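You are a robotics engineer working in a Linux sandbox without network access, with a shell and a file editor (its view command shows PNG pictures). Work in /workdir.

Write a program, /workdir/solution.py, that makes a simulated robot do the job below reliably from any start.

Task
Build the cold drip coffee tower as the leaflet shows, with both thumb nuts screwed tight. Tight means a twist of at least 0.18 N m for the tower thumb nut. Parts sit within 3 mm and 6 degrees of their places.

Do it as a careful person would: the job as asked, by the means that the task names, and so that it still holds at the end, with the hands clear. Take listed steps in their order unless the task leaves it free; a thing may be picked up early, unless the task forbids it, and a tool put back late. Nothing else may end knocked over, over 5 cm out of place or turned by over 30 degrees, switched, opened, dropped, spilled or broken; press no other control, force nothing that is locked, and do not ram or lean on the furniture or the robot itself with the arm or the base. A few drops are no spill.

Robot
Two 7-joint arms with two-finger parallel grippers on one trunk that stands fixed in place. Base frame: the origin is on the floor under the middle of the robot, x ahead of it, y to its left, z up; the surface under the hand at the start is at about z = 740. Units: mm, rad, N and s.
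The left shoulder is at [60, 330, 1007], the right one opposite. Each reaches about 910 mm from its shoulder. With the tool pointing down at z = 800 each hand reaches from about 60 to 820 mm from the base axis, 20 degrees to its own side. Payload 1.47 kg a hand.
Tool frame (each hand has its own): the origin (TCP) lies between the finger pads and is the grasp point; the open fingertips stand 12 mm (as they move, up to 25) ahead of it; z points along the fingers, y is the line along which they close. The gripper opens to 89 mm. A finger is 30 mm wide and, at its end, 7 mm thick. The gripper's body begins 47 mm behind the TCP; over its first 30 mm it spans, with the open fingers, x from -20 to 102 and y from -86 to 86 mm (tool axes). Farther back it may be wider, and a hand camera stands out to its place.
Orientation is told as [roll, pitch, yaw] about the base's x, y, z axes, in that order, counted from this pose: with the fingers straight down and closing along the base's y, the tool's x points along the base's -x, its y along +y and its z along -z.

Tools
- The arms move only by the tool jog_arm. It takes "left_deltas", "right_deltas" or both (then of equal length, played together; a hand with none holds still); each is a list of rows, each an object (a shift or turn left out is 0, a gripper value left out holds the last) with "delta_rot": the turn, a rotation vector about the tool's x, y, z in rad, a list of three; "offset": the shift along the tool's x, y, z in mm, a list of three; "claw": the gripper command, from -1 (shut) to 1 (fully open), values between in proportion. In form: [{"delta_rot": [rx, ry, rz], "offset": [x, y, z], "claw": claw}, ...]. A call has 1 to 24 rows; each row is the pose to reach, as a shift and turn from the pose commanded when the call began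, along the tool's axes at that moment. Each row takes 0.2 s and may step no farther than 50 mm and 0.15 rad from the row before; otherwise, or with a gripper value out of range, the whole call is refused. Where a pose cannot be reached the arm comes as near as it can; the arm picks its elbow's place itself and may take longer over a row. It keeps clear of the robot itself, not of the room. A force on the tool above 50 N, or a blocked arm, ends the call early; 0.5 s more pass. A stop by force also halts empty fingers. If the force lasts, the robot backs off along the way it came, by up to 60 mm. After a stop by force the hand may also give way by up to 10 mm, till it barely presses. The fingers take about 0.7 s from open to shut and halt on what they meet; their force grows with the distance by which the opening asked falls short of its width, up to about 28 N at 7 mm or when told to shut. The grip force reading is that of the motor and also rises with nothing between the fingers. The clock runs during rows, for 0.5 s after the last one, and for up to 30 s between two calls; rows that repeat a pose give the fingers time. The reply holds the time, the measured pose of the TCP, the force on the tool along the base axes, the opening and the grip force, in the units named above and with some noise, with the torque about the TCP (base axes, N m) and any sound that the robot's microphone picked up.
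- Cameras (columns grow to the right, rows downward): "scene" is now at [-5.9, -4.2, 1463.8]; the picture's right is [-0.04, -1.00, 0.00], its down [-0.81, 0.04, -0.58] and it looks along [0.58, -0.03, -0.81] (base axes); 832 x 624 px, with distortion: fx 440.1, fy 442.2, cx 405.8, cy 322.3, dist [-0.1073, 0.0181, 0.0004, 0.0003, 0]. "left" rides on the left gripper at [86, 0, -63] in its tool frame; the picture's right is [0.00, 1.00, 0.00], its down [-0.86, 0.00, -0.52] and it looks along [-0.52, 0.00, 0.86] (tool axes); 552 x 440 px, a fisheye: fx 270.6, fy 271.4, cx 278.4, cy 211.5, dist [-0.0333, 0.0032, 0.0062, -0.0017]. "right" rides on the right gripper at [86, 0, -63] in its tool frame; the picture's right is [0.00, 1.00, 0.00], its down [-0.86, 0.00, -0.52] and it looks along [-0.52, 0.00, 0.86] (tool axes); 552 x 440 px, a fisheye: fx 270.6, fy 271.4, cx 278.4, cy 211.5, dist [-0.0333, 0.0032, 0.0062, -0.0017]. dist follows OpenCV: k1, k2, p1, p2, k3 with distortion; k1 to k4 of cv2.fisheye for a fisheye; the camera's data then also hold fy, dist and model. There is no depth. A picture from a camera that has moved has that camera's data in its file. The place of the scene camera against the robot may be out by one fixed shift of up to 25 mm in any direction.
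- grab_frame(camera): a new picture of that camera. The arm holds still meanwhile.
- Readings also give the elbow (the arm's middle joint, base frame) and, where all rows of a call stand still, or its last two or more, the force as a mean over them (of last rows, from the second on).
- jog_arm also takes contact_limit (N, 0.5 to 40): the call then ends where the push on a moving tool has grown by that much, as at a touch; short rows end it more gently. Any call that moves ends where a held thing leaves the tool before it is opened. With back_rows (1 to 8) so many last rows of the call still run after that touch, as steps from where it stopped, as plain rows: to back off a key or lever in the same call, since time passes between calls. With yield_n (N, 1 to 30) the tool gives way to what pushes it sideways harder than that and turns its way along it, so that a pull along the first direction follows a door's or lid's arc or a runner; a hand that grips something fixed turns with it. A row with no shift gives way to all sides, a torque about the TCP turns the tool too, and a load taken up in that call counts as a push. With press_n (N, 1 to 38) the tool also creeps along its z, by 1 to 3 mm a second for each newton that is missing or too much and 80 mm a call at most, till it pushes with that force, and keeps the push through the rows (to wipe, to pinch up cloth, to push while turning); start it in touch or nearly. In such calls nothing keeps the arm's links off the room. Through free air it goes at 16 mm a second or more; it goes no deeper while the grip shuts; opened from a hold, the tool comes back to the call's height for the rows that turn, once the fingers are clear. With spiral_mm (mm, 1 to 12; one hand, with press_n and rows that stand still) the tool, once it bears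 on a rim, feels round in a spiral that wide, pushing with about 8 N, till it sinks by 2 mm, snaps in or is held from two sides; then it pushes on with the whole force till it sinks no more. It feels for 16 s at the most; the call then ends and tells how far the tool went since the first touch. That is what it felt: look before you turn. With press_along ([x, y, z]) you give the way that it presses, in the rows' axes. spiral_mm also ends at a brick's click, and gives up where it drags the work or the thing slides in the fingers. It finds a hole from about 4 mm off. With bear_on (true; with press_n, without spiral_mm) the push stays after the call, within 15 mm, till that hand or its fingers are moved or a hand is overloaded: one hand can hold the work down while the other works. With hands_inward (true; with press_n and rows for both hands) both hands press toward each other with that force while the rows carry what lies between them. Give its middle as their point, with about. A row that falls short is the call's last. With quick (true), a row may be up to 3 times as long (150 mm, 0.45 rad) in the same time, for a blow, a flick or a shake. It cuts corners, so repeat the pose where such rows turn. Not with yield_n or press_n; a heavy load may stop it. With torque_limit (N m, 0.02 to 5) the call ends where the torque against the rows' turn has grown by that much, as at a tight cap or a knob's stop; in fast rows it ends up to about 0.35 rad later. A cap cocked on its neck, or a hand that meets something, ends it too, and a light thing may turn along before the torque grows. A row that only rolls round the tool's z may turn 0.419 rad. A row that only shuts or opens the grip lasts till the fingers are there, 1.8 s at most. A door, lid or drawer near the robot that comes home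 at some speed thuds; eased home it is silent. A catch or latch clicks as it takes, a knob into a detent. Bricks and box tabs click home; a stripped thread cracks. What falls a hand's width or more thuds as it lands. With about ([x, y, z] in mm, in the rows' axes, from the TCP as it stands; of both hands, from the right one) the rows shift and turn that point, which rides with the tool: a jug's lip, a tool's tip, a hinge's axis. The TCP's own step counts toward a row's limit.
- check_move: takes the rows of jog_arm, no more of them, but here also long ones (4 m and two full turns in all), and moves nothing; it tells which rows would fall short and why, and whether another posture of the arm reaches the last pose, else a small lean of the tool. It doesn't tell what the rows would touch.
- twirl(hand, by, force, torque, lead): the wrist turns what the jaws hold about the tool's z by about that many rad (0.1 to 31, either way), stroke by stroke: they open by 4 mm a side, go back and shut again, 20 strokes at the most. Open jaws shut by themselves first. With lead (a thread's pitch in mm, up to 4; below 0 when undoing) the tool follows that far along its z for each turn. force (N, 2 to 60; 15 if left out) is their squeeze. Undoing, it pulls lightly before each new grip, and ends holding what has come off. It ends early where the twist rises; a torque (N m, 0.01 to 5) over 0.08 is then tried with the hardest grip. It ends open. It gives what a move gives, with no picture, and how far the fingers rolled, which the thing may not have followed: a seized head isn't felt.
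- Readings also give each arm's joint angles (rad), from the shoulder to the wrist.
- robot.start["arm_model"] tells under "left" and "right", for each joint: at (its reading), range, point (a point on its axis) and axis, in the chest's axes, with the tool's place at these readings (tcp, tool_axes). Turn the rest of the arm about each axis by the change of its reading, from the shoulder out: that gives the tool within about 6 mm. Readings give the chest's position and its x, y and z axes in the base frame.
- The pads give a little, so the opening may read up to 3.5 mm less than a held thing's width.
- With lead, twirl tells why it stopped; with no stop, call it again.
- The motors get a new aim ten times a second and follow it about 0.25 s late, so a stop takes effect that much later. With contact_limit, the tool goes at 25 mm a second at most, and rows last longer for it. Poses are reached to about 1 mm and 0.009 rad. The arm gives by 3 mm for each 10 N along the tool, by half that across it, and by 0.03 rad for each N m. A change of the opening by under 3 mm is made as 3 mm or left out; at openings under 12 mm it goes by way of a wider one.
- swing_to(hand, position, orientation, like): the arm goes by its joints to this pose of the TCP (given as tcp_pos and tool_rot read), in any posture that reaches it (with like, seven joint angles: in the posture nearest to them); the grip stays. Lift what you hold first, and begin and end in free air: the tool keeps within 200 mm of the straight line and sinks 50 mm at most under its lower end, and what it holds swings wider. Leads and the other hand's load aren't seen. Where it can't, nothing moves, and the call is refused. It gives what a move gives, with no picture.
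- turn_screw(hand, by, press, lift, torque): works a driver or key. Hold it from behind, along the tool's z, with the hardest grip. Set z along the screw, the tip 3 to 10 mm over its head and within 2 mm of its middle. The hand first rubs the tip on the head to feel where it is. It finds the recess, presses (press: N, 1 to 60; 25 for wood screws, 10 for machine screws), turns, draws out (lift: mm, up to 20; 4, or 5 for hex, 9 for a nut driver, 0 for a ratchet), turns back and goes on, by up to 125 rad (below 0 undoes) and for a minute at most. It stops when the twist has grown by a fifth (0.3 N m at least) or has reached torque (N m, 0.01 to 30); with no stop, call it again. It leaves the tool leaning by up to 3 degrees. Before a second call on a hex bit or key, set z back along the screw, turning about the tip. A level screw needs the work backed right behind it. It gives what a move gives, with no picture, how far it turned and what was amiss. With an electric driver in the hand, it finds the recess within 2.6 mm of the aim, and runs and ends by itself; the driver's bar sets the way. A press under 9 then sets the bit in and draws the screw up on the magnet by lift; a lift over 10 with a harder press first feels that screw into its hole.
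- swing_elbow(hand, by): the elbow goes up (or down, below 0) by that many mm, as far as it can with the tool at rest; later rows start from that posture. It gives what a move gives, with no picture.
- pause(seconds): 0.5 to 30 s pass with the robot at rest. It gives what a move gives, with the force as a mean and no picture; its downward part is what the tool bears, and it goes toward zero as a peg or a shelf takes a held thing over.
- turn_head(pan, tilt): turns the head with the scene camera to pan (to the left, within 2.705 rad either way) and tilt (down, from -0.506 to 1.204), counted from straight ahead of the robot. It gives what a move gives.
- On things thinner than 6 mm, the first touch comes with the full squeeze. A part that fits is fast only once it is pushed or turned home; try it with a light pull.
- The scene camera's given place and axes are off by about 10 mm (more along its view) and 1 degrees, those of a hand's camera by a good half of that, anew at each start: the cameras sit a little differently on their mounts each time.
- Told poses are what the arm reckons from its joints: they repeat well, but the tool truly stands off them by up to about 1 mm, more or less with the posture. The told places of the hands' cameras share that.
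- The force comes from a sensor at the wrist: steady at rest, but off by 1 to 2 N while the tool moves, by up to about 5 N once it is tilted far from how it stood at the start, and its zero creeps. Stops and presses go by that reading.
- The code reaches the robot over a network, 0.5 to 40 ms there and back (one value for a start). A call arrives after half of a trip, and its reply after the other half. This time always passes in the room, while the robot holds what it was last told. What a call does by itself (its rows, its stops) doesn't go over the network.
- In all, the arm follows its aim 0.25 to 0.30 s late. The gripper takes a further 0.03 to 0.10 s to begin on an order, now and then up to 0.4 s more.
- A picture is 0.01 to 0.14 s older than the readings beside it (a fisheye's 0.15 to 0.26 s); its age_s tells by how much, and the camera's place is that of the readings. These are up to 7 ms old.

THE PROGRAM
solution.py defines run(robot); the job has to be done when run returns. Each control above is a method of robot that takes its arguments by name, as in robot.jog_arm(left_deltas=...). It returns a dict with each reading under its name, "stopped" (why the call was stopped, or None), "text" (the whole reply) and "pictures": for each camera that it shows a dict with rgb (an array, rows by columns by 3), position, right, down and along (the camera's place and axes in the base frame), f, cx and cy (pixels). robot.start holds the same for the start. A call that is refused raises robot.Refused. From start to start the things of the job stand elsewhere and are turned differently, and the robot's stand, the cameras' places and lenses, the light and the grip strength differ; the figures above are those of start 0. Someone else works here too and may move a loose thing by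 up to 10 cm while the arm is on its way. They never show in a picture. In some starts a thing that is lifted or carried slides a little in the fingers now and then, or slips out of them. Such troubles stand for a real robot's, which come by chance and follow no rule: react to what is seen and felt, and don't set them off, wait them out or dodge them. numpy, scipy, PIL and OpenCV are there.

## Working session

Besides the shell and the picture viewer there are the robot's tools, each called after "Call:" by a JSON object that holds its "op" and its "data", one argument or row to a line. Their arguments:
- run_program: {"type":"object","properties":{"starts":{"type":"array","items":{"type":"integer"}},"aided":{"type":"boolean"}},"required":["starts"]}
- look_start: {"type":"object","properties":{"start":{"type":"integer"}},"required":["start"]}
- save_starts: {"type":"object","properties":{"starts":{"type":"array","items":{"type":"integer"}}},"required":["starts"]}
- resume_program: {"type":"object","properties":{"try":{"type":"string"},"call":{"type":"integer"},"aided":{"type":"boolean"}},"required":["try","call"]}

Start 0 reads:
t: 0.0
left_tcp_pos: [426.7, 179.5, 1033.1]
left_tool_rot: [0.002, -0.002, -0.002]
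left_contact_force: [0.0, 0.0, 0.0]
left_wrist_torque: [0.0, 0.0, 0.0]
left_grip_width: 88.9
left_gripper_force: 0.0
left_joint angles: [0.684, -0.291, -0.258, 2.14, -0.079, 1.283, -2.684]
left_elbow: [40.9, 363.0, 1302.1]
right_tcp_pos: [411.3, -212.1, 1056.2]
right_tool_rot: [0.0, 0.0, 0.0]
right_contact_force: [0.0, 0.0, 0.0]
right_wrist_torque: [0.0, 0.0, 0.0]
right_grip_width: 88.9
right_gripper_force: 0.1
right_joint angles: [1.381, -0.593, -0.803, 2.129, -0.417, 1.461, -2.421]
right_elbow: [71.9, -467.9, 1270.2]
chest position: [0.0, 0.0, 1006.9]
chest axes: [[1.0, -0.0004, 0.0], [0.0004, 1.0, 0.0], [0.0, 0.0, 1.0]]
head pan, tilt: [-0.044, 0.948]
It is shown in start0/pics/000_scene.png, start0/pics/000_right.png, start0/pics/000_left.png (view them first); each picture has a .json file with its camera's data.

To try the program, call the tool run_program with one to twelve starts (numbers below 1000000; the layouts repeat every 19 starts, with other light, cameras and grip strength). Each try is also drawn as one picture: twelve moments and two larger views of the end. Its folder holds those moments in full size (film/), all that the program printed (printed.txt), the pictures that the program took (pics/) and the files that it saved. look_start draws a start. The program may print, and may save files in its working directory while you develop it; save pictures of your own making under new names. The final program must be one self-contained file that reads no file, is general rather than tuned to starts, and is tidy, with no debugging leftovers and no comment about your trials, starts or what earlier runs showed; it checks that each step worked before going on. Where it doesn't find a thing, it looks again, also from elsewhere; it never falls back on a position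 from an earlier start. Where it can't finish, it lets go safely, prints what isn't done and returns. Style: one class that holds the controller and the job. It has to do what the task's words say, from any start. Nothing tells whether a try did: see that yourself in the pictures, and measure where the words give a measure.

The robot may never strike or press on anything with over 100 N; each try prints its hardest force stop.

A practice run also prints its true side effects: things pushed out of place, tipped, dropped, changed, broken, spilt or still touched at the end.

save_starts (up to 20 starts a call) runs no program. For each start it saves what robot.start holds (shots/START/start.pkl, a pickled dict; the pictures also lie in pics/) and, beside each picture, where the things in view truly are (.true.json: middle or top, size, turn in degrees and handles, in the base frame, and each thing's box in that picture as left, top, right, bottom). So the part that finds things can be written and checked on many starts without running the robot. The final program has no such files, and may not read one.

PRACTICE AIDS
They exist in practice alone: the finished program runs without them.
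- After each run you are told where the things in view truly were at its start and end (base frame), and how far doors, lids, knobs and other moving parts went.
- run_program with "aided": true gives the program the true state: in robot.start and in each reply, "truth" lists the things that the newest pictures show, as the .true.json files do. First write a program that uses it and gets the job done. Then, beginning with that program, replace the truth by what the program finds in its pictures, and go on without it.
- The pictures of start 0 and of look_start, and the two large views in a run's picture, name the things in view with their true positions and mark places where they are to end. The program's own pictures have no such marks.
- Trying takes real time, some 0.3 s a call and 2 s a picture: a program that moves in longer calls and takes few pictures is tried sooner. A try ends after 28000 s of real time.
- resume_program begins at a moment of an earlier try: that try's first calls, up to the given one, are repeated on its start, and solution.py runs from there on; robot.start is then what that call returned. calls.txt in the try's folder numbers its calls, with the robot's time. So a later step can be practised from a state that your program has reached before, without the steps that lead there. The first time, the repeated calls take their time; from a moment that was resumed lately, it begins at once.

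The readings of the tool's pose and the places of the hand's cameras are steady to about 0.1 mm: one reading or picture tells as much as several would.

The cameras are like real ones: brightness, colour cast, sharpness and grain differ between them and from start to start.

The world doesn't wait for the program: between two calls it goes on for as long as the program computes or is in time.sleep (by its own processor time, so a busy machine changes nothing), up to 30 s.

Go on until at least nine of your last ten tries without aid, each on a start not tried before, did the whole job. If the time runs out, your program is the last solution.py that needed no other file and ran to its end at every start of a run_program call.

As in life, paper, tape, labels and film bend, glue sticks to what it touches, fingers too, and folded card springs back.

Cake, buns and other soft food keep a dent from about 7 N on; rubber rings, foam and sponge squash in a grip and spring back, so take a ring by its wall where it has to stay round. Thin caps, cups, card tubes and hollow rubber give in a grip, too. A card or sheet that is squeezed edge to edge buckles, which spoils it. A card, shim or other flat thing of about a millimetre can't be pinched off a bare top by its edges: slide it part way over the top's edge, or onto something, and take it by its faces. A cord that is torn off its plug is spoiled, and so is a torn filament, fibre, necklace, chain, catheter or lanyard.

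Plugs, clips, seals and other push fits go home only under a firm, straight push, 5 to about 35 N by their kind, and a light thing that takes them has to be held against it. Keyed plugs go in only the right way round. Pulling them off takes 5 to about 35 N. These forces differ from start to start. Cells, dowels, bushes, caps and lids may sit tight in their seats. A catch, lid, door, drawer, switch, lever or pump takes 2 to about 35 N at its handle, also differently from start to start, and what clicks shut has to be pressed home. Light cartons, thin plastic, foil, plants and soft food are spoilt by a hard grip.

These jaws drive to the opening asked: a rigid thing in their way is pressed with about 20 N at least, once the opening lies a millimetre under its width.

```bash
cd /workdir; ls -laR . | head -50; cat start0/pics/*.json; nproc; free -g; python3 -c "import cv2, scipy, numpy; print(cv2.__version__, scipy.__version__, numpy.__version__)"; python3 --version
```

```text
.:
total 16
drwxr-xr-x  4 agent agent 4096 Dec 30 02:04 .
drwxr-xr-x 22 root  root  4096 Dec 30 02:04 ..
drwxr-xr-x  2 agent agent 4096 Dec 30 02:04 pics
drwxr-xr-x  3 agent agent 4096 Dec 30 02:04 start0

./pics:
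total 8
drwxr-xr-x 2 agent agent 4096 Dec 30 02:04 .
drwxr-xr-x 4 agent agent 4096 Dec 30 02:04 ..

./start0:
total 12
drwxr-xr-x 3 agent agent 4096 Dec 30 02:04 .
drwxr-xr-x 4 agent agent 4096 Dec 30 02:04 ..
drwxr-xr-x 2 agent agent 4096 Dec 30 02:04 pics

./start0/pics:
total 1488
drwxr-xr-x 2 agent agent   4096 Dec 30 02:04 .
drwxr-xr-x 3 agent agent   4096 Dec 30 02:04 ..
-rw-r--r-- 1 agent agent    268 Jan  1  1970 000_left.json
-rw-r--r-- 1 agent agent 391805 Jan  1  1970 000_left.png
-rw-r--r-- 1 agent agent    268 Jan  1  1970 000_right.json
-rw-r--r-- 1 agent agent 392241 Jan  1  1970 000_right.png
-rw-r--r-- 1 agent agent    270 Jan  1  1970 000_scene.json
-rw-r--r-- 1 agent agent 715575 Jan  1  1970 000_scene.png
{"position": [340.8, 179.2, 1094.7], "right": [0.0018, 1.0, 0.0021], "down": [0.8543, -0.0026, 0.5197], "along": [0.5197, 0.0008, -0.8543], "f": 270.6, "cx": 278.4, "cy": 211.5, "fy": 271.4, "dist": [-0.0333, 0.0032, 0.0062, -0.0017], "model": "fisheye", "age_s": 0.2}{"position": [323.7, -211.9, 1119.5], "right": [-0.0003, 1.0, 0.0], "down": [0.8553, 0.0003, 0.5182], "along": [0.5182, 0.0002, -0.8553], "f": 270.6, "cx": 278.4, "cy": 211.5, "fy": 271.4, "dist": [-0.0333, 0.0032, 0.0062, -0.0017], "model": "fisheye", "age_s": 0.231}{"position": [-5.9, -4.2, 1463.8], "right": [-0.0446, -0.999, 0.0], "down": [-0.8117, 0.0362, -0.583], "along": [0.5824, -0.026, -0.8125], "f": 440.1, "cx": 405.8, "cy": 322.3, "fy": 442.2, "dist": [-0.1073, 0.0181, 0.0004, 0.0003, 0], "model": "radial", "age_s": 0.031}2
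               total        used        free      shared  buff/cache   available
Mem:               3           0           3           0           0           3
Swap:              0           0           0
4.12.0 1.16.1 2.3.5
Python 3.13.15
```

View /workdir/start0/pics/000_scene.png

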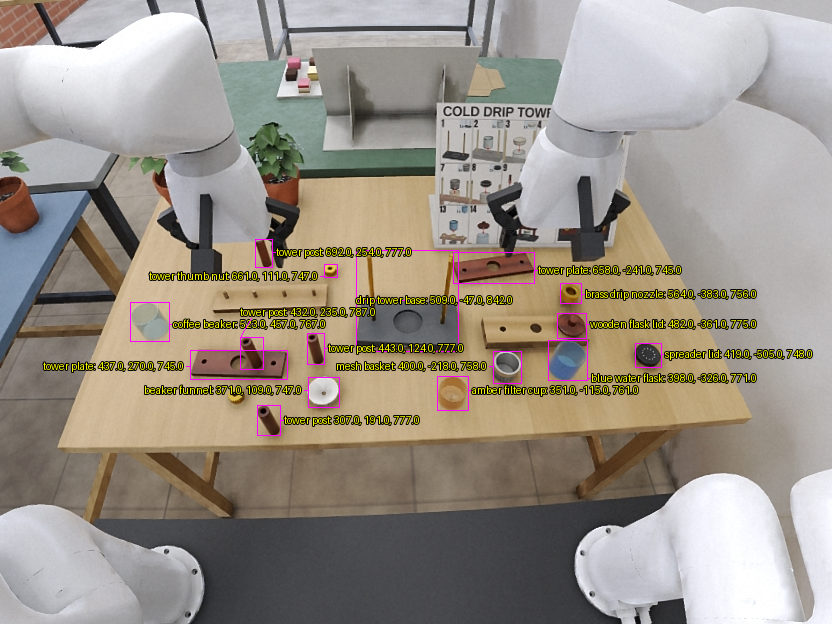

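View /workdir/start0/pics/000_right.png

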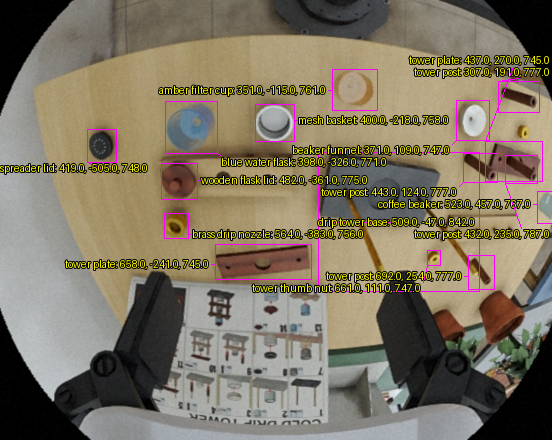

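View /workdir/start0/pics/000_left.png

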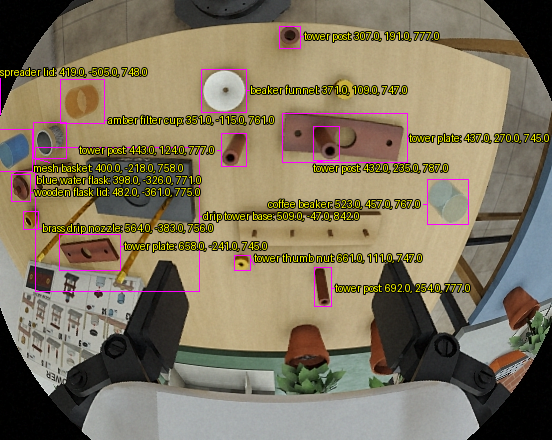

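Call:
{"op": "save_starts", "data": {
  "starts": [0,1,2,3,4,5,6,7,8,9,10,11,12,13,14,15,16,17,18]
}}

```text
shots/0: start.pkl, pics/000_scene.true.json, pics/000_right.true.json, pics/000_left.true.json
shots/1: start.pkl, pics/000_scene.true.json, pics/000_right.true.json, pics/000_left.true.json
shots/2: start.pkl, pics/000_scene.true.json, pics/000_right.true.json, pics/000_left.true.json
shots/3: start.pkl, pics/000_scene.true.json, pics/000_right.true.json, pics/000_left.true.json
shots/4: start.pkl, pics/000_scene.true.json, pics/000_right.true.json, pics/000_left.true.json
shots/5: start.pkl, pics/000_scene.true.json, pics/000_right.true.json, pics/000_left.true.json
shots/6: start.pkl, pics/000_scene.true.json, pics/000_right.true.json, pics/000_left.true.json
shots/7: start.pkl, pics/000_scene.true.json, pics/000_right.true.json, pics/000_left.true.json
shots/8: start.pkl, pics/000_scene.true.json, pics/000_right.true.json, pics/000_left.true.json
shots/9: start.pkl, pics/000_scene.true.json, pics/000_right.true.json, pics/000_left.true.json
shots/10: start.pkl, pics/000_scene.true.json, pics/000_right.true.json, pics/000_left.true.json
shots/11: start.pkl, pics/000_scene.true.json, pics/000_right.true.json, pics/000_left.true.json
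shots/12: start.pkl, pics/000_scene.true.json, pics/000_right.true.json, pics/000_left.true.json
shots/13: start.pkl, pics/000_scene.true.json, pics/000_right.true.json, pics/000_left.true.json
shots/14: start.pkl, pics/000_scene.true.json, pics/000_right.true.json, pics/000_left.true.json
shots/15: start.pkl, pics/000_scene.true.json, pics/000_right.true.json, pics/000_left.true.json
shots/16: start.pkl, pics/000_scene.true.json, pics/000_right.true.json, pics/000_left.true.json
shots/17: start.pkl, pics/000_scene.true.json, pics/000_right.true.json, pics/000_left.true.json
shots/18: start.pkl, pics/000_scene.true.json, pics/000_right.true.json, pics/000_left.true.json
```

```bash
cd /workdir; ls shots/0/pics; cat shots/0/pics/000_scene.true.json; python3 -c "
import pickle
d=pickle.load(open('shots/0/start.pkl','rb'))
for k,v in d.items():
    if k=='pictures':
        for c,p in v.items(): print(c,{a:(b if a!='rgb' else b.shape) for a,b in p.items()})
    else: print(k,':',v)
"
```

```text
000_left.json
000_left.png
000_left.true.json
000_right.json
000_right.png
000_right.true.json
000_scene.json
000_scene.png
000_scene.true.json
{"time_s": 0.0, "things": [{"name": "drip tower base", "centre": [509.0, -47.0, 842.0], "size": [190.0, 100.0, 204.0], "yaw": -96.0, "tilt": 0, "foot_top_z": [740.0, 944.0], "box": [356, 250, 458, 351]}, {"name": "coffee beaker", "centre": [523.0, 457.0, 767.0], "size": [54.0, 54.0, 55.0], "yaw": 58.0, "tilt": 0, "foot_top_z": [740.0, 795.0], "box": [130, 302, 169, 341]}, {"name": "beaker funnel", "centre": [371.0, 109.0, 747.0], "size": [54.0, 54.0, 15.0], "yaw": 177.0, "tilt": 0, "foot_top_z": [740.0, 755.0], "box": [308, 377, 339, 407]}, {"name": "amber filter cup", "centre": [351.0, -115.0, 761.0], "size": [48.0, 48.0, 42.0], "yaw": -4.0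, "tilt": 0, "foot_top_z": [740.0, 782.0], "box": [437, 376, 468, 410]}, {"name": "mesh basket", "centre": [400.0, -218.0, 758.0], "size": [48.0, 48.0, 37.0], "yaw": 19.0, "tilt": 0, "foot_top_z": [740.0, 777.0], "box": [493, 351, 521, 383]}, {"name": "spreader lid", "centre": [419.0, -505.0, 748.0], "size": [48.0, 48.0, 16.0], "yaw": 18.0, "tilt": 0, "foot_top_z": [740.0, 756.0], "box": [635, 343, 661, 367]}, {"name": "brass drip nozzle", "centre": [564.0, -383.0, 756.0], "size": [38.0, 38.0, 33.0], "yaw": -107.0, "tilt": 0, "foot_top_z": [740.0, 773.0], "box": [560, 283, 581, 303]}, {"name": "blue water flask", "centre": [398.0, -326.0, 771.0], "size": [54.0, 54.0, 62.0], "yaw": 105.0, "tilt": 0, "foot_top_z": [740.0, 802.0], "box": [548, 340, 587, 380]}, {"name": "wooden flask lid", "centre": [482.0, -361.0, 775.0], "size": [54.0, 54.0, 27.0], "yaw": -90.0, "tilt": 0, "foot_top_z": [762.0, 789.0], "box": [557, 313, 586, 338]}, {"name": "tower post", "centre": [443.0, 124.0, 777.0], "size": [20.0, 19.0, 75.0], "yaw": -5.0, "tilt": 0, "foot_top_z": [740.0, 815.0], "box": [307, 333, 324, 364]}, {"name": "tower post", "centre": [307.0, 191.0, 777.0], "size": [20.0, 19.0, 75.0], "yaw": -175.0, "tilt": 0, "foot_top_z": [740.0, 815.0], "box": [257, 405, 280, 435]}, {"name": "tower post", "centre": [692.0, 254.0, 777.0], "size": [20.0, 19.0, 75.0], "yaw": 36.0, "tilt": 0, "foot_top_z": [740.0, 815.0], "box": [255, 239, 272, 267]}, {"name": "tower post", "centre": [432.0, 235.0, 787.0], "size": [20.0, 19.0, 75.0], "yaw": 7.0, "tilt": 0, "foot_top_z": [750.0, 825.0], "box": [240, 337, 263, 369]}, {"name": "tower plate", "centre": [437.0, 270.0, 745.0], "size": [170.0, 52.0, 10.0], "yaw": -94.0, "tilt": 0, "foot_top_z": [740.0, 750.0], "box": [190, 350, 287, 379]}, {"name": "tower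 plate", "centre": [658.0, -241.0, 745.0], "size": [170.0, 52.0, 10.0], "yaw": -81.0, "tilt": 0, "foot_top_z": [740.0, 750.0], "box": [453, 252, 534, 283]}, {"name": "tower thumb nut", "centre": [661.0, 111.0, 747.0], "size": [26.0, 25.0, 14.0], "yaw": -5.0, "tilt": 0, "foot_top_z": [740.0, 754.0], "box": [324, 264, 337, 277]}]}stopped : None
text : t: 0.0
left_tcp_pos: [426.7, 179.5, 1033.1]
left_tool_rot: [0.002, -0.002, -0.002]
left_contact_force: [0.0, 0.0, 0.0]
left_wrist_torque: [0.0, 0.0, 0.0]
left_grip_width: 88.9
left_gripper_force: 0.0
left_joint angles: [0.684, -0.291, -0.258, 2.14, -0.079, 1.283, -2.684]
left_elbow: [40.9, 363.0, 1302.1]
right_tcp_pos: [411.3, -212.1, 1056.2]
right_tool_rot: [0.0, 0.0, 0.0]
right_contact_force: [0.0, 0.0, 0.0]
right_wrist_torque: [0.0, 0.0, 0.0]
right_grip_width: 88.9
right_gripper_force: 0.1
right_joint angles: [1.381, -0.593, -0.803, 2.129, -0.417, 1.461, -2.421]
right_elbow: [71.9, -467.9, 1270.2]
chest position: [0.0, 0.0, 1006.9]
chest axes: [[1.0, -0.0004, 0.0], [0.0004, 1.0, 0.0], [0.0, 0.0, 1.0]]
head pan, tilt: [-0.044, 0.948]
t : 0.0
left_tcp_pos : [426.7, 179.5, 1033.1]
left_tool_rot : [0.002, -0.002, -0.002]
left_contact_force : [0.0, 0.0, 0.0]
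left_wrist_torque : [0.0, 0.0, 0.0]
left_grip_width : 88.9
left_gripper_force : 0.0
left_joint angles : [0.684, -0.291, -0.258, 2.14, -0.079, 1.283, -2.684]
left_elbow : [40.9, 363.0, 1302.1]
right_tcp_pos : [411.3, -212.1, 1056.2]
right_tool_rot : [0.0, 0.0, 0.0]
right_contact_force : [0.0, 0.0, 0.0]
right_wrist_torque : [0.0, 0.0, 0.0]
right_grip_width : 88.9
right_gripper_force : 0.1
right_joint angles : [1.381, -0.593, -0.803, 2.129, -0.417, 1.461, -2.421]
right_elbow : [71.9, -467.9, 1270.2]
chest position : [0.0, 0.0, 1006.9]
chest axes : [[1.0, -0.0004, 0.0], [0.0004, 1.0, 0.0], [0.0, 0.0, 1.0]]
head pan, tilt : [-0.044, 0.948]
scene {'position': array([  -5.9,   -4.2, 1463.8]), 'right': array([-0.0446, -0.999 ,  0.    ]), 'down': array([-0.8117,  0.0362, -0.583 ]), 'along': array([ 0.5824, -0.026 , -0.8125]), 'f': 440.1, 'cx': 405.8, 'cy': 322.3, 'fy': 442.2, 'dist': array([-0.1073,  0.0181,  0.0004,  0.0003,  0.    ]), 'model': 'radial', 'age_s': 0.031, 'rgb': (624, 832, 3)}
right {'position': array([ 323.7, -211.9, 1119.5]), 'right': array([-3.e-04,  1.e+00,  0.e+00]), 'down': array([8.553e-01, 3.000e-04, 5.182e-01]), 'along': array([ 5.182e-01,  2.000e-04, -8.553e-01]), 'f': 270.6, 'cx': 278.4, 'cy': 211.5, 'fy': 271.4, 'dist': array([-0.0333,  0.0032,  0.0062, -0.0017]), 'model': 'fisheye', 'age_s': 0.231, 'rgb': (440, 552, 3)}
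left {'position': array([ 340.8,  179.2, 1094.7]), 'right': array([0.0018, 1.    , 0.0021]), 'down': array([ 0.8543, -0.0026,  0.5197]), 'along': array([ 5.197e-01,  8.000e-04, -8.543e-01]), 'f': 270.6, 'cx': 278.4, 'cy': 211.5, 'fy': 271.4, 'dist': array([-0.0333,  0.0032,  0.0062, -0.0017]), 'model': 'fisheye', 'age_s': 0.2, 'rgb': (440, 552, 3)}
arm_model : {'left': {'at': [0.68504, -0.29095, -0.25848, 2.13942, -0.07854, 1.28317, -2.68449], 'range': [[-3.05433, 3.05433], [-2.02458, 2.05949], [-3.05433, 3.05433], [-0.05236, 3.15905], [-3.05433, 3.05433], [-1.65806, 3.10669], [-3.05433, 3.05433]], 'point': [[60.0, 330.0, 0.0], [60.0, 330.0, 0.0], [-5.1, 383.2, 280.7], [41.1, 362.8, 295.2], [357.9, 213.0, 272.7], [357.9, 213.0, 272.7], [426.2, 179.4, 175.8]], 'axis': [[0.0, 0.0, -1.0], [0.6326, 0.7744, 0.0], [0.2221, -0.1814, -0.958], [0.422, 0.9036, -0.0733], [-0.8602, 0.4247, 0.2822], [0.4432, 0.8964, 0.002], [-0.0023, -0.0011, 1.0]], 'slides': [False, False, False, False, False, False, False], 'tcp': [426.6, 179.6, 26.1], 'tool_axes': [[-1.0, 0.0021, -0.0023], [0.0021, 1.0, 0.0011], [0.0023, 0.0011, -1.0]]}, 'right': {'at': [1.38073, -0.59359, -0.80198, 2.13017, -0.41713, 1.46049, -2.42025], 'range': [[-3.05433, 3.05433], [-2.02458, 2.05949], [-3.05433, 3.05433], [-0.05236, 3.15905], [-3.05433, 3.05433], [-1.65806, 3.10669], [-3.05433, 3.05433]], 'point': [[60.0, -330.0, 0.0], [60.0, -330.0, 0.0], [29.0, -490.9, 242.9], [71.8, -468.3, 263.3], [354.1, -262.0, 296.0], [354.1, -262.0, 296.0], [411.2, -211.9, 199.0]], 'axis': [[0.0, 0.0, 1.0], [-0.982, 0.189, 0.0], [-0.1057, -0.5492, 0.829], [-0.5702, 0.7165, 0.402], [0.7466, 0.656, -0.1103], [-0.6601, 0.7512, -0.0007], [0.0003, -0.0007, -1.0]], 'slides': [False, False, False, False, False, False, False], 'tcp': [411.3, -212.0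, 49.2], 'tool_axes': [[-1.0, 0.0004, -0.0003], [0.0004, 1.0, -0.0007], [0.0003, -0.0007, -1.0]]}}
```

View /workdir/shots/0/pics/000_scene.png

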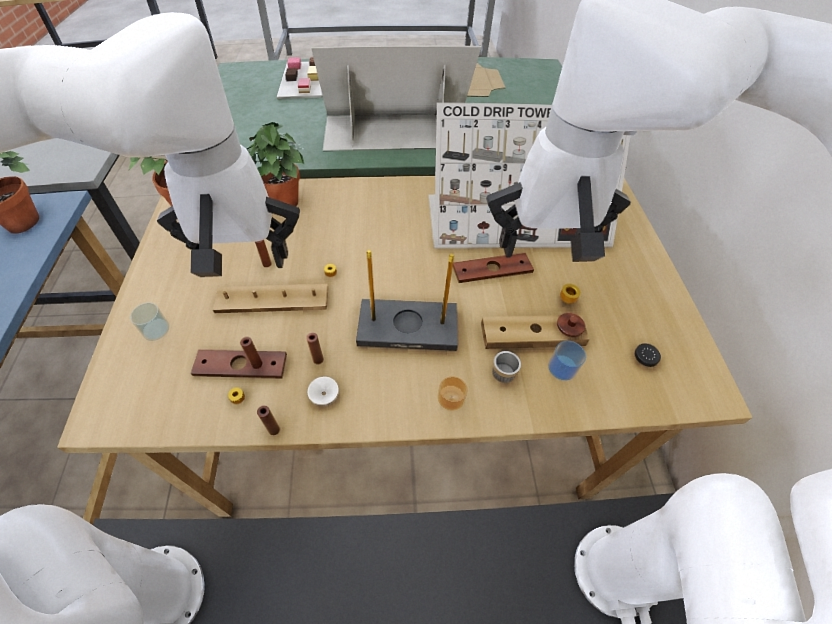

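```bash
cd /workdir; cat > dump.py <<'E'
import json,sys
for s in range(19):
    th={}
    L=[]
    for c in ['scene','left','right']:
        for t in json.load(open(f'shots/{s}/pics/000_{c}.true.json'))['things']:
            k=(t['name'],tuple(t['centre']))
            if k not in th: th[k]=t
    print('== start',s)
    for k,t in sorted(th.items()):
        print('  ',t['name'],t['centre'],t['size'],t['yaw'],t['tilt'],t['foot_top_z'],{a:b for a,b in t.items() if a not in('name','centre','size','yaw','tilt','foot_top_z','box')} or '')
E
python3 dump.py | head -120
python3 -c "
import cv2,numpy as np
for g in range(5):
    ims=[cv2.imread(f'shots/{s}/pics/000_scene.png') for s in range(g*4+1,min(19,g*4+5))]
    while len(ims)<4: ims.append(ims[0]*0)
    cv2.imwrite(f'/tmp/m{g}.png',np.vstack([np.hstack(ims[:2]),np.hstack(ims[2:])]))
"
```

```text
== start 0
   amber filter cup [351.0, -115.0, 761.0] [48.0, 48.0, 42.0] -4.0 0 [740.0, 782.0] 
   beaker funnel [371.0, 109.0, 747.0] [54.0, 54.0, 15.0] 177.0 0 [740.0, 755.0] 
   blue water flask [398.0, -326.0, 771.0] [54.0, 54.0, 62.0] 105.0 0 [740.0, 802.0] 
   brass drip nozzle [564.0, -383.0, 756.0] [38.0, 38.0, 33.0] -107.0 0 [740.0, 773.0] 
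   coffee beaker [523.0, 457.0, 767.0] [54.0, 54.0, 55.0] 58.0 0 [740.0, 795.0] 
   drip tower base [509.0, -47.0, 842.0] [190.0, 100.0, 204.0] -96.0 0 [740.0, 944.0] 
   mesh basket [400.0, -218.0, 758.0] [48.0, 48.0, 37.0] 19.0 0 [740.0, 777.0] 
   spreader lid [419.0, -505.0, 748.0] [48.0, 48.0, 16.0] 18.0 0 [740.0, 756.0] 
   tower plate [437.0, 270.0, 745.0] [170.0, 52.0, 10.0] -94.0 0 [740.0, 750.0] 
   tower plate [658.0, -241.0, 745.0] [170.0, 52.0, 10.0] -81.0 0 [740.0, 750.0] 
   tower post [307.0, 191.0, 777.0] [20.0, 19.0, 75.0] -175.0 0 [740.0, 815.0] 
   tower post [432.0, 235.0, 787.0] [20.0, 19.0, 75.0] 7.0 0 [750.0, 825.0] 
   tower post [443.0, 124.0, 777.0] [20.0, 19.0, 75.0] -5.0 0 [740.0, 815.0] 
   tower post [692.0, 254.0, 777.0] [20.0, 19.0, 75.0] 36.0 0 [740.0, 815.0] 
   tower thumb nut [661.0, 111.0, 747.0] [26.0, 25.0, 14.0] -5.0 0 [740.0, 754.0] 
   wooden flask lid [482.0, -361.0, 775.0] [54.0, 54.0, 27.0] -90.0 0 [762.0, 789.0] 
== start 1
   amber filter cup [457.0, -496.0, 761.0] [48.0, 48.0, 42.0] 77.0 0 [740.0, 782.0] 
   beaker funnel [833.0, 97.0, 747.0] [54.0, 54.0, 15.0] 129.0 0 [740.0, 755.0] 
   blue water flask [483.0, -203.0, 771.0] [54.0, 54.0, 62.0] 39.0 0 [740.0, 802.0] 
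   brass drip nozzle [487.0, -293.0, 756.0] [38.0, 38.0, 33.0] 12.0 0 [740.0, 773.0] 
   coffee beaker [741.0, -90.0, 767.0] [54.0, 54.0, 55.0] 9.0 0 [740.0, 795.0] 
   drip tower base [610.0, -150.0, 842.0] [190.0, 100.0, 204.0] -90.0 0 [740.0, 944.0] 
   mesh basket [423.0, -407.0, 758.0] [48.0, 48.0, 37.0] -177.0 0 [740.0, 777.0] 
   spreader lid [495.0, -635.0, 748.0] [48.0, 48.0, 16.0] 69.0 0 [740.0, 756.0] 
   tower plate [563.0, 125.0, 745.0] [170.0, 52.0, 10.0] -91.0 0 [740.0, 750.0] 
   tower plate [673.0, -507.0, 745.0] [170.0, 52.0, 10.0] -107.0 0 [740.0, 750.0] 
   tower post [392.0, 216.0, 777.0] [20.0, 19.0, 75.0] -94.0 0 [740.0, 815.0] 
   tower post [440.0, 7.0, 777.0] [20.0, 19.0, 75.0] 72.0 0 [740.0, 815.0] 
   tower post [509.0, -6.0, 777.0] [20.0, 19.0, 75.0] -65.0 0 [740.0, 815.0] 
   tower post [557.0, 59.0, 787.0] [20.0, 19.0, 75.0] -153.0 0 [750.0, 825.0] 
   tower thumb nut [462.0, 262.0, 747.0] [26.0, 25.0, 14.0] 75.0 0 [740.0, 754.0] 
   wooden flask lid [574.0, -482.0, 775.0] [54.0, 54.0, 27.0] -85.0 0 [762.0, 789.0] 
== start 2
   amber filter cup [433.0, -154.0, 761.0] [48.0, 48.0, 42.0] -27.0 0 [740.0, 782.0] 
   beaker funnel [463.0, 82.0, 747.0] [54.0, 54.0, 15.0] -123.0 0 [740.0, 755.0] 
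   blue water flask [692.0, -444.0, 771.0] [54.0, 54.0, 62.0] 156.0 0 [740.0, 802.0] 
   brass drip nozzle [546.0, -578.0, 756.0] [38.0, 38.0, 33.0] -150.0 0 [740.0, 773.0] 
   coffee beaker [533.0, 249.0, 767.0] [54.0, 54.0, 55.0] 127.0 0 [740.0, 795.0] 
   drip tower base [592.0, -201.0, 842.0] [190.0, 100.0, 204.0] 15.0 0 [740.0, 944.0] 
   mesh basket [383.0, -632.0, 758.0] [48.0, 48.0, 37.0] -53.0 0 [740.0, 777.0] 
   spreader lid [372.0, -389.0, 748.0] [48.0, 48.0, 16.0] 63.0 0 [740.0, 756.0] 
   tower plate [556.0, 92.0, 745.0] [170.0, 52.0, 10.0] -88.0 0 [740.0, 750.0] 
   tower plate [653.0, -443.0, 745.0] [170.0, 52.0, 10.0] -105.0 0 [740.0, 750.0] 
   tower post [473.0, 148.0, 777.0] [20.0, 19.0, 75.0] -166.0 0 [740.0, 815.0] 
   tower post [545.0, 77.0, 787.0] [20.0, 19.0, 75.0] 71.0 0 [750.0, 825.0] 
   tower post [711.0, 160.0, 777.0] [20.0, 19.0, 75.0] 33.0 0 [740.0, 815.0] 
   tower post [716.0, 34.0, 777.0] [20.0, 19.0, 75.0] 160.0 0 [740.0, 815.0] 
   tower thumb nut [406.0, 320.0, 747.0] [26.0, 25.0, 14.0] -100.0 0 [740.0, 754.0] 
   wooden flask lid [531.0, -465.0, 775.0] [54.0, 54.0, 27.0] -71.0 0 [762.0, 789.0] 
== start 3
   amber filter cup [404.0, -80.0, 761.0] [48.0, 48.0, 42.0] -9.0 0 [740.0, 782.0] 
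   beaker funnel [394.0, 371.0, 747.0] [54.0, 54.0, 15.0] 0.0 0 [740.0, 755.0] 
   blue water flask [614.0, -245.0, 771.0] [54.0, 54.0, 62.0] 94.0 0 [740.0, 802.0] 
   brass drip nozzle [463.0, 5.0, 756.0] [38.0, 38.0, 33.0] 15.0 0 [740.0, 773.0] 
   coffee beaker [428.0, 259.0, 767.0] [54.0, 54.0, 55.0] 5.0 0 [740.0, 795.0] 
   drip tower base [749.0, 30.0, 842.0] [190.0, 100.0, 204.0] 0.0 0 [740.0, 944.0] 
   mesh basket [385.0, -388.0, 758.0] [48.0, 48.0, 37.0] 167.0 0 [740.0, 777.0] 
   spreader lid [504.0, -511.0, 748.0] [48.0, 48.0, 16.0] 78.0 0 [740.0, 756.0] 
   tower plate [529.0, 193.0, 745.0] [170.0, 52.0, 10.0] -90.0 0 [740.0, 750.0] 
   tower plate [590.0, -126.0, 745.0] [170.0, 52.0, 10.0] -167.0 0 [740.0, 750.0] 
   tower post [368.0, 167.0, 777.0] [20.0, 19.0, 75.0] -85.0 0 [740.0, 815.0] 
   tower post [525.0, 86.0, 777.0] [20.0, 19.0, 75.0] -54.0 0 [740.0, 815.0] 
   tower post [549.0, 396.0, 777.0] [20.0, 19.0, 75.0] -97.0 0 [740.0, 815.0] 
   tower post [583.0, 143.0, 777.0] [20.0, 19.0, 75.0] -24.0 0 [740.0, 815.0] 
   tower thumb nut [366.0, 88.0, 747.0] [26.0, 25.0, 14.0] 170.0 0 [740.0, 754.0] 
   wooden flask lid [527.0, -401.0, 775.0] [54.0, 54.0, 27.0] -80.0 0 [762.0, 789.0] 
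== start 4
   amber filter cup [617.0, 17.0, 761.0] [48.0, 48.0, 42.0] -85.0 0 [740.0, 782.0] 
   beaker funnel [461.0, 403.0, 747.0] [54.0, 54.0, 15.0] 84.0 0 [740.0, 755.0] 
   blue water flask [364.0, -259.0, 771.0] [54.0, 54.0, 62.0] -37.0 0 [740.0, 802.0] 
   brass drip nozzle [412.0, -445.0, 756.0] [38.0, 38.0, 33.0] 23.0 0 [740.0, 773.0] 
   coffee beaker [353.0, 40.0, 767.0] [54.0, 54.0, 55.0] 147.0 0 [740.0, 795.0] 
   drip tower base [510.0, 4.0, 842.0] [190.0, 100.0, 204.0] -90.0 0 [740.0, 944.0] 
   mesh basket [392.0, -84.0, 758.0] [48.0, 48.0, 37.0] -20.0 0 [740.0, 777.0] 
   spreader lid [350.0, -367.0, 748.0] [48.0, 48.0, 16.0] 138.0 0 [740.0, 756.0] 
   tower plate [520.0, 249.0, 745.0] [170.0, 52.0, 10.0] -78.0 0 [740.0, 750.0] 
   tower plate [596.0, -282.0, 745.0] [170.0, 52.0, 10.0] 81.0 0 [740.0, 750.0] 
   tower post [431.0, 27.0, 777.0] [20.0, 19.0, 75.0] -46.0 0 [740.0, 815.0] 
   tower post [433.0, 202.0, 777.0] [20.0, 19.0, 75.0] 38.0 0 [740.0, 815.0] 
   tower post [586.0, 284.0, 750.0] [20.0, 19.0, 75.0] -89.0 90 [737.0, 762.0] 
   tower post [594.0, 72.0, 777.0] [20.0, 19.0, 75.0] -131.0 0 [740.0, 815.0] 
   tower thumb nut [326.0, 241.0, 747.0] [26.0, 25.0, 14.0] 31.0 0 [740.0, 754.0] 
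   wooden flask lid [495.0, -331.0, 775.0] [54.0, 54.0, 27.0] -76.0 0 [762.0, 789.0] 
== start 5
   amber filter cup [484.0, -471.0, 761.0] [48.0, 48.0, 42.0] 83.0 0 [740.0, 782.0] 
   beaker funnel [537.0, 67.0, 747.0] [54.0, 54.0, 15.0] -86.0 0 [740.0, 755.0] 
   blue water flask [672.0, -272.0, 781.0] [54.0, 54.0, 62.0] -168.0 0 [750.0, 812.0] 
   brass drip nozzle [507.0, -22.0, 756.0] [38.0, 38.0, 33.0] 128.0 0 [740.0, 773.0] 
   coffee beaker [558.0, 214.0, 767.0] [54.0, 54.0, 55.0] 50.0 0 [740.0, 795.0] 
   drip tower base [685.0, 16.0, 842.0] [190.0, 100.0, 204.0] -128.0 0 [740.0, 944.0] 
   mesh basket [459.0, -180.0, 758.0] [48.0, 48.0, 37.0] -176.0 0 [740.0, 777.0] 
   spreader lid [465.0, -345.0, 748.0] [48.0, 48.0, 16.0] 81.0 0 [740.0, 756.0] 
   tower plate [520.0, 459.0, 745.0] [170.0, 52.0, 10.0] 79.0 0 [740.0, 750.0] 
   tower plate [675.0, -343.0, 745.0] [170.0, 52.0, 10.0] -88.0 0 [740.0, 750.0] 
   tower post [395.0, 318.0, 777.0] [20.0, 19.0, 75.0] 164.0 0 [740.0, 815.0] 
   tower post [532.0, 479.0, 787.0] [20.0, 19.0, 75.0] 144.0 0 [750.0, 825.0] 
   tower post [649.0, 201.0, 750.0] [20.0, 19.0, 75.0] 93.0 90 [740.0, 759.0] 
   tower post [754.0, 190.0, 777.0] [20.0, 19.0, 75.0] 16.0 0 [740.0, 815.0] 
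   tower thumb nut [483.0, 235.0, 747.0] [26.0, 25.0, 14.0] 84.0 0 [740.0, 754.0] 
   wooden flask lid [555.0, -332.0, 775.0] [54.0, 54.0, 27.0] -89.0 0 [762.0, 789.0] 
== start 6
   amber filter cup [607.0, -224.0, 761.0] [48.0, 48.0, 42.0] -36.0 0 [740.0, 782.0] 
   beaker funnel [542.0, 100.0, 747.0] [54.0, 54.0, 15.0] 137.0 0 [740.0, 755.0] 
   blue water flask [717.0, -427.0, 781.0] [54.0, 54.0, 62.0] 74.0 0 [750.0, 812.0] 
   brass drip nozzle [471.0, -552.0, 756.0] [38.0, 38.0, 33.0] -31.0 0 [740.0, 773.0] 
   coffee beaker [772.0, -67.0, 767.0] [54.0, 54.0, 55.0] -39.0 0 [740.0, 795.0] 
   drip tower base [579.0, -117.0, 842.0] [190.0, 100.0, 204.0] 0.0 0 [740.0, 944.0] 
   mesh basket [658.0, -314.0, 758.0] [48.0, 48.0, 37.0] 6.0 0 [740.0, 777.0] 
   spreader lid [525.0, -335.0, 748.0] [48.0, 48.0, 16.0] 3.0 0 [740.0, 756.0] 
   tower plate [635.0, 42.0, 745.0] [170.0, 52.0, 10.0] -97.0 0 [740.0, 750.0] 
   tower plate [706.0, -461.0, 745.0] [170.0, 52.0, 10.0] -83.0 0 [740.0, 750.0] 
   tower post [488.0, 71.0, 777.0] [20.0, 19.0, 75.0] 87.0 0 [740.0, 815.0] 
   tower post [499.0, -3.0, 777.0] [20.0, 19.0, 75.0] 43.0 0 [740.0, 815.0] 
   tower post [502.0, 200.0, 777.0] [20.0, 19.0, 75.0] -130.0 0 [740.0, 815.0] 
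   tower post [691.0, 256.0, 777.0] [20.0, 19.0, 75.0] 28.0 0 [740.0, 815.0] 
   tower thumb nut [559.0, 203.0, 747.0] [26.0, 25.0, 14.0] 151.0 0 [740.0, 754.0] 
   wooden flask lid [611.0, -528.0, 775.0] [54.0, 54.0, 27.0] -92.0 0 [762.0, 789.0] 
== start 7Traceback (most recent call last):
  File "/workdir/dump.py", line 11, in <module>
    print('  ',t['name'],t['centre'],t['size'],t['yaw'],t['tilt'],t['foot_top_z'],{a:b for a,b in t.items() if a not in('name','centre','size','yaw','tilt','foot_top_z','box')} or '')
    ~~~~~^^^^^^^^^^^^^^^^^^^^^^^^^^^^^^^^^^^^^^^^^^^^^^^^^^^^^^^^^^^^^^^^^^^^^^^^^^^^^^^^^^^^^^^^^^^^^^^^^^^^^^^^^^^^^^^^^^^^^^^^^^^^^^^^^^^^^^^^^^^^^^^^^^^^^^^^^^^^^^^^^^^^^^^^^^^^^^
BrokenPipeError: [Errno 32] Broken pipe
```

View /tmp/m0.png

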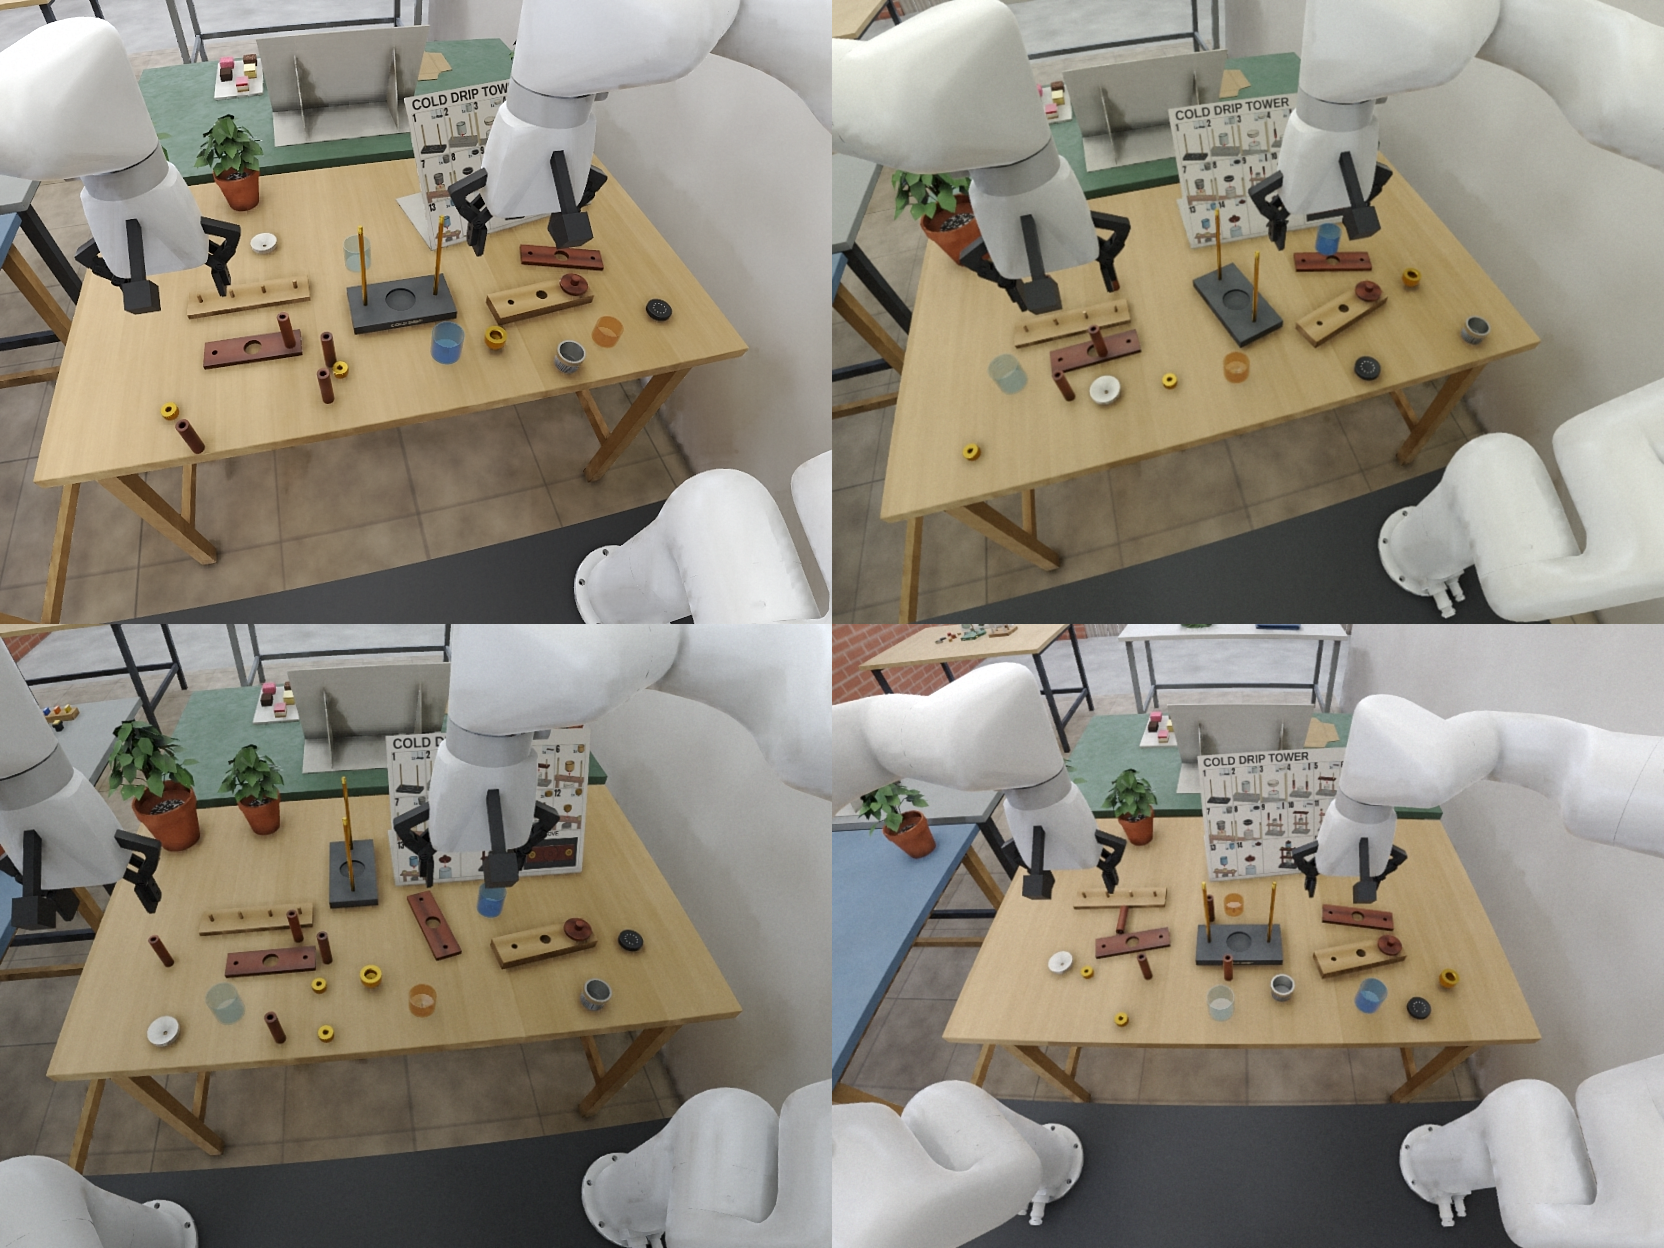

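```bash
cd /workdir; cat > dump.py <<'E'
import json,sys
ab={'amber filter cup':'cup','beaker funnel':'fun','blue water flask':'flask','brass drip nozzle':'noz','coffee beaker':'beak','drip tower base':'BASE','mesh basket':'bask','spreader lid':'spr','tower plate':'plate','tower post':'post','tower thumb nut':'nut','wooden flask lid':'lid'}
for s in map(int,sys.argv[1:]):
    th={}
    for c in ['scene','left','right']:
        for t in json.load(open(f'shots/{s}/pics/000_{c}.true.json'))['things']:
            k=(t['name'],tuple(t['centre']))
            if k not in th: th[k]=t
    o=[]
    for k,t in sorted(th.items()):
        n=ab.get(t['name'],t['name'])
        x=f"{n}({t['centre'][0]:.0f},{t['centre'][1]:.0f}"
        if n in('BASE','plate') or t['tilt']: x+=f",yaw{t['yaw']:.0f}"
        if t['tilt']: x+=f",TILT{t['tilt']}"
        if t['foot_top_z'][0]!=740: x+=f",z{t['foot_top_z'][0]:.0f}"
        o.append(x+')')
    print(s,' '.join(o))
E
python3 dump.py $(seq 7 18)
```

```text
7 cup(298,68) fun(327,265) flask(292,-272) noz(327,-8) beak(305,355) BASE(458,27,yaw-98) bask(308,-156) spr(286,-401) plate(415,255,yaw-97) plate(676,94,yaw0) post(325,454) post(489,328) post(499,270) post(569,408) nut(641,302) lid(418,-361,z762)
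8 cup(499,75) fun(395,146) flask(557,-209,yaw-131,TILT73,z725) noz(600,-358) beak(429,435) BASE(641,102,yaw89) bask(360,-235) spr(456,-419) plate(501,214,yaw-74) plate(616,-154,yaw82) post(343,210) post(384,297) post(392,75) post(581,278) nut(733,301) lid(456,-273,z762)
9 cup(641,-117) fun(450,323) flask(345,-325) noz(617,-6) beak(571,357) BASE(439,-158,yaw34) bask(599,-491) spr(351,-536) plate(468,163,yaw-99) plate(591,-323,yaw91) post(443,142,yaw-54,TILT90,z746) post(456,24) post(611,49) post(639,179) nut(659,251) lid(490,-438,z762)
10 cup(394,-306) fun(427,-77) flask(680,-202,z750) noz(438,-460) beak(385,363) BASE(633,-48,yaw168) bask(605,-399) spr(486,-447) plate(462,176,yaw-110) plate(681,-231,yaw-64) post(437,114,z750) post(486,172,z750) post(537,445) post(720,235) nut(437,298) lid(522,-329,z762)
11 cup(472,-18) fun(472,464) flask(365,-17) noz(347,-218,yaw24,TILT41,z729) beak(316,181) BASE(482,121,yaw14) bask(335,-414) spr(333,-282) plate(375,287,yaw-15) plate(580,-295,yaw-93) post(336,102) post(341,406) post(528,267,z752) post(624,373,yaw-86,TILT90,z737) nut(654,321) lid(460,-237,z762)
12 cup(505,-60) fun(399,148) flask(719,-311) noz(376,0) beak(470,55) BASE(622,54,yaw-86) bask(434,-384) spr(374,-261) plate(544,257,yaw-97) plate(678,-159,yaw-86) post(474,157) post(490,297) post(540,439) post(719,218) nut(742,393) lid(538,-286,z762)
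13 cup(392,-294) fun(682,36) flask(500,-211,yaw-176,TILT35,z727) noz(509,-481) beak(405,420) BASE(531,26,yaw-97) bask(604,-135) spr(399,-55) plate(420,232,yaw-123) plate(646,-431,yaw-78) post(626,243,z752) post(687,125) post(699,161) post(707,-132) nut(549,250) lid(478,-404,z762)
14 cup(297,-40) fun(278,374) flask(496,-204,yaw91,TILT90,z735) noz(499,-83,yaw-101,TILT90,z736) beak(325,240) BASE(452,74,yaw85) bask(314,-265) spr(383,-392) plate(433,461,yaw-98) plate(576,-202,yaw-94) post(318,430) post(341,506) post(404,429,z750) post(452,270) nut(462,244) lid(408,-221,z762)
15 cup(548,43) fun(456,487) flask(609,-413) noz(481,-21) beak(496,212) BASE(712,57,yaw-178) bask(413,30) spr(473,-395) plate(600,235,yaw-98) plate(666,-116,yaw104) post(510,393) post(556,458) post(611,272,yaw168,TILT90,z746) post(794,152) nut(572,362) lid(520,-255,z762)
16 cup(425,163) fun(497,421) flask(384,-348) noz(622,-189) beak(728,176) BASE(641,50,yaw-9) bask(550,-437) spr(446,-226) plate(519,241,yaw-92) plate(656,-356,yaw113) post(405,453) post(467,334) post(616,416) post(636,469) nut(575,277) lid(542,-352,z762)
17 cup(324,-16) fun(355,432) flask(620,-271,z750) noz(332,-361) beak(343,254) BASE(446,2,yaw70) bask(660,-74) spr(488,-406) plate(594,66,yaw-80) plate(632,-340,yaw107) post(447,414) post(540,155) post(556,467) post(686,310) nut(386,539) lid(434,-308,z762)
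18 cup(504,-118) fun(527,-27) flask(731,-262,z750) noz(809,-120,z750) beak(608,233) BASE(636,-18,yaw-87) bask(462,-283) spr(572,-518) plate(713,-344,yaw-115) plate(791,-87,yaw-93) post(469,249) post(485,203) post(546,16) post(692,386) nut(594,119) lid(591,-379,z762)
```

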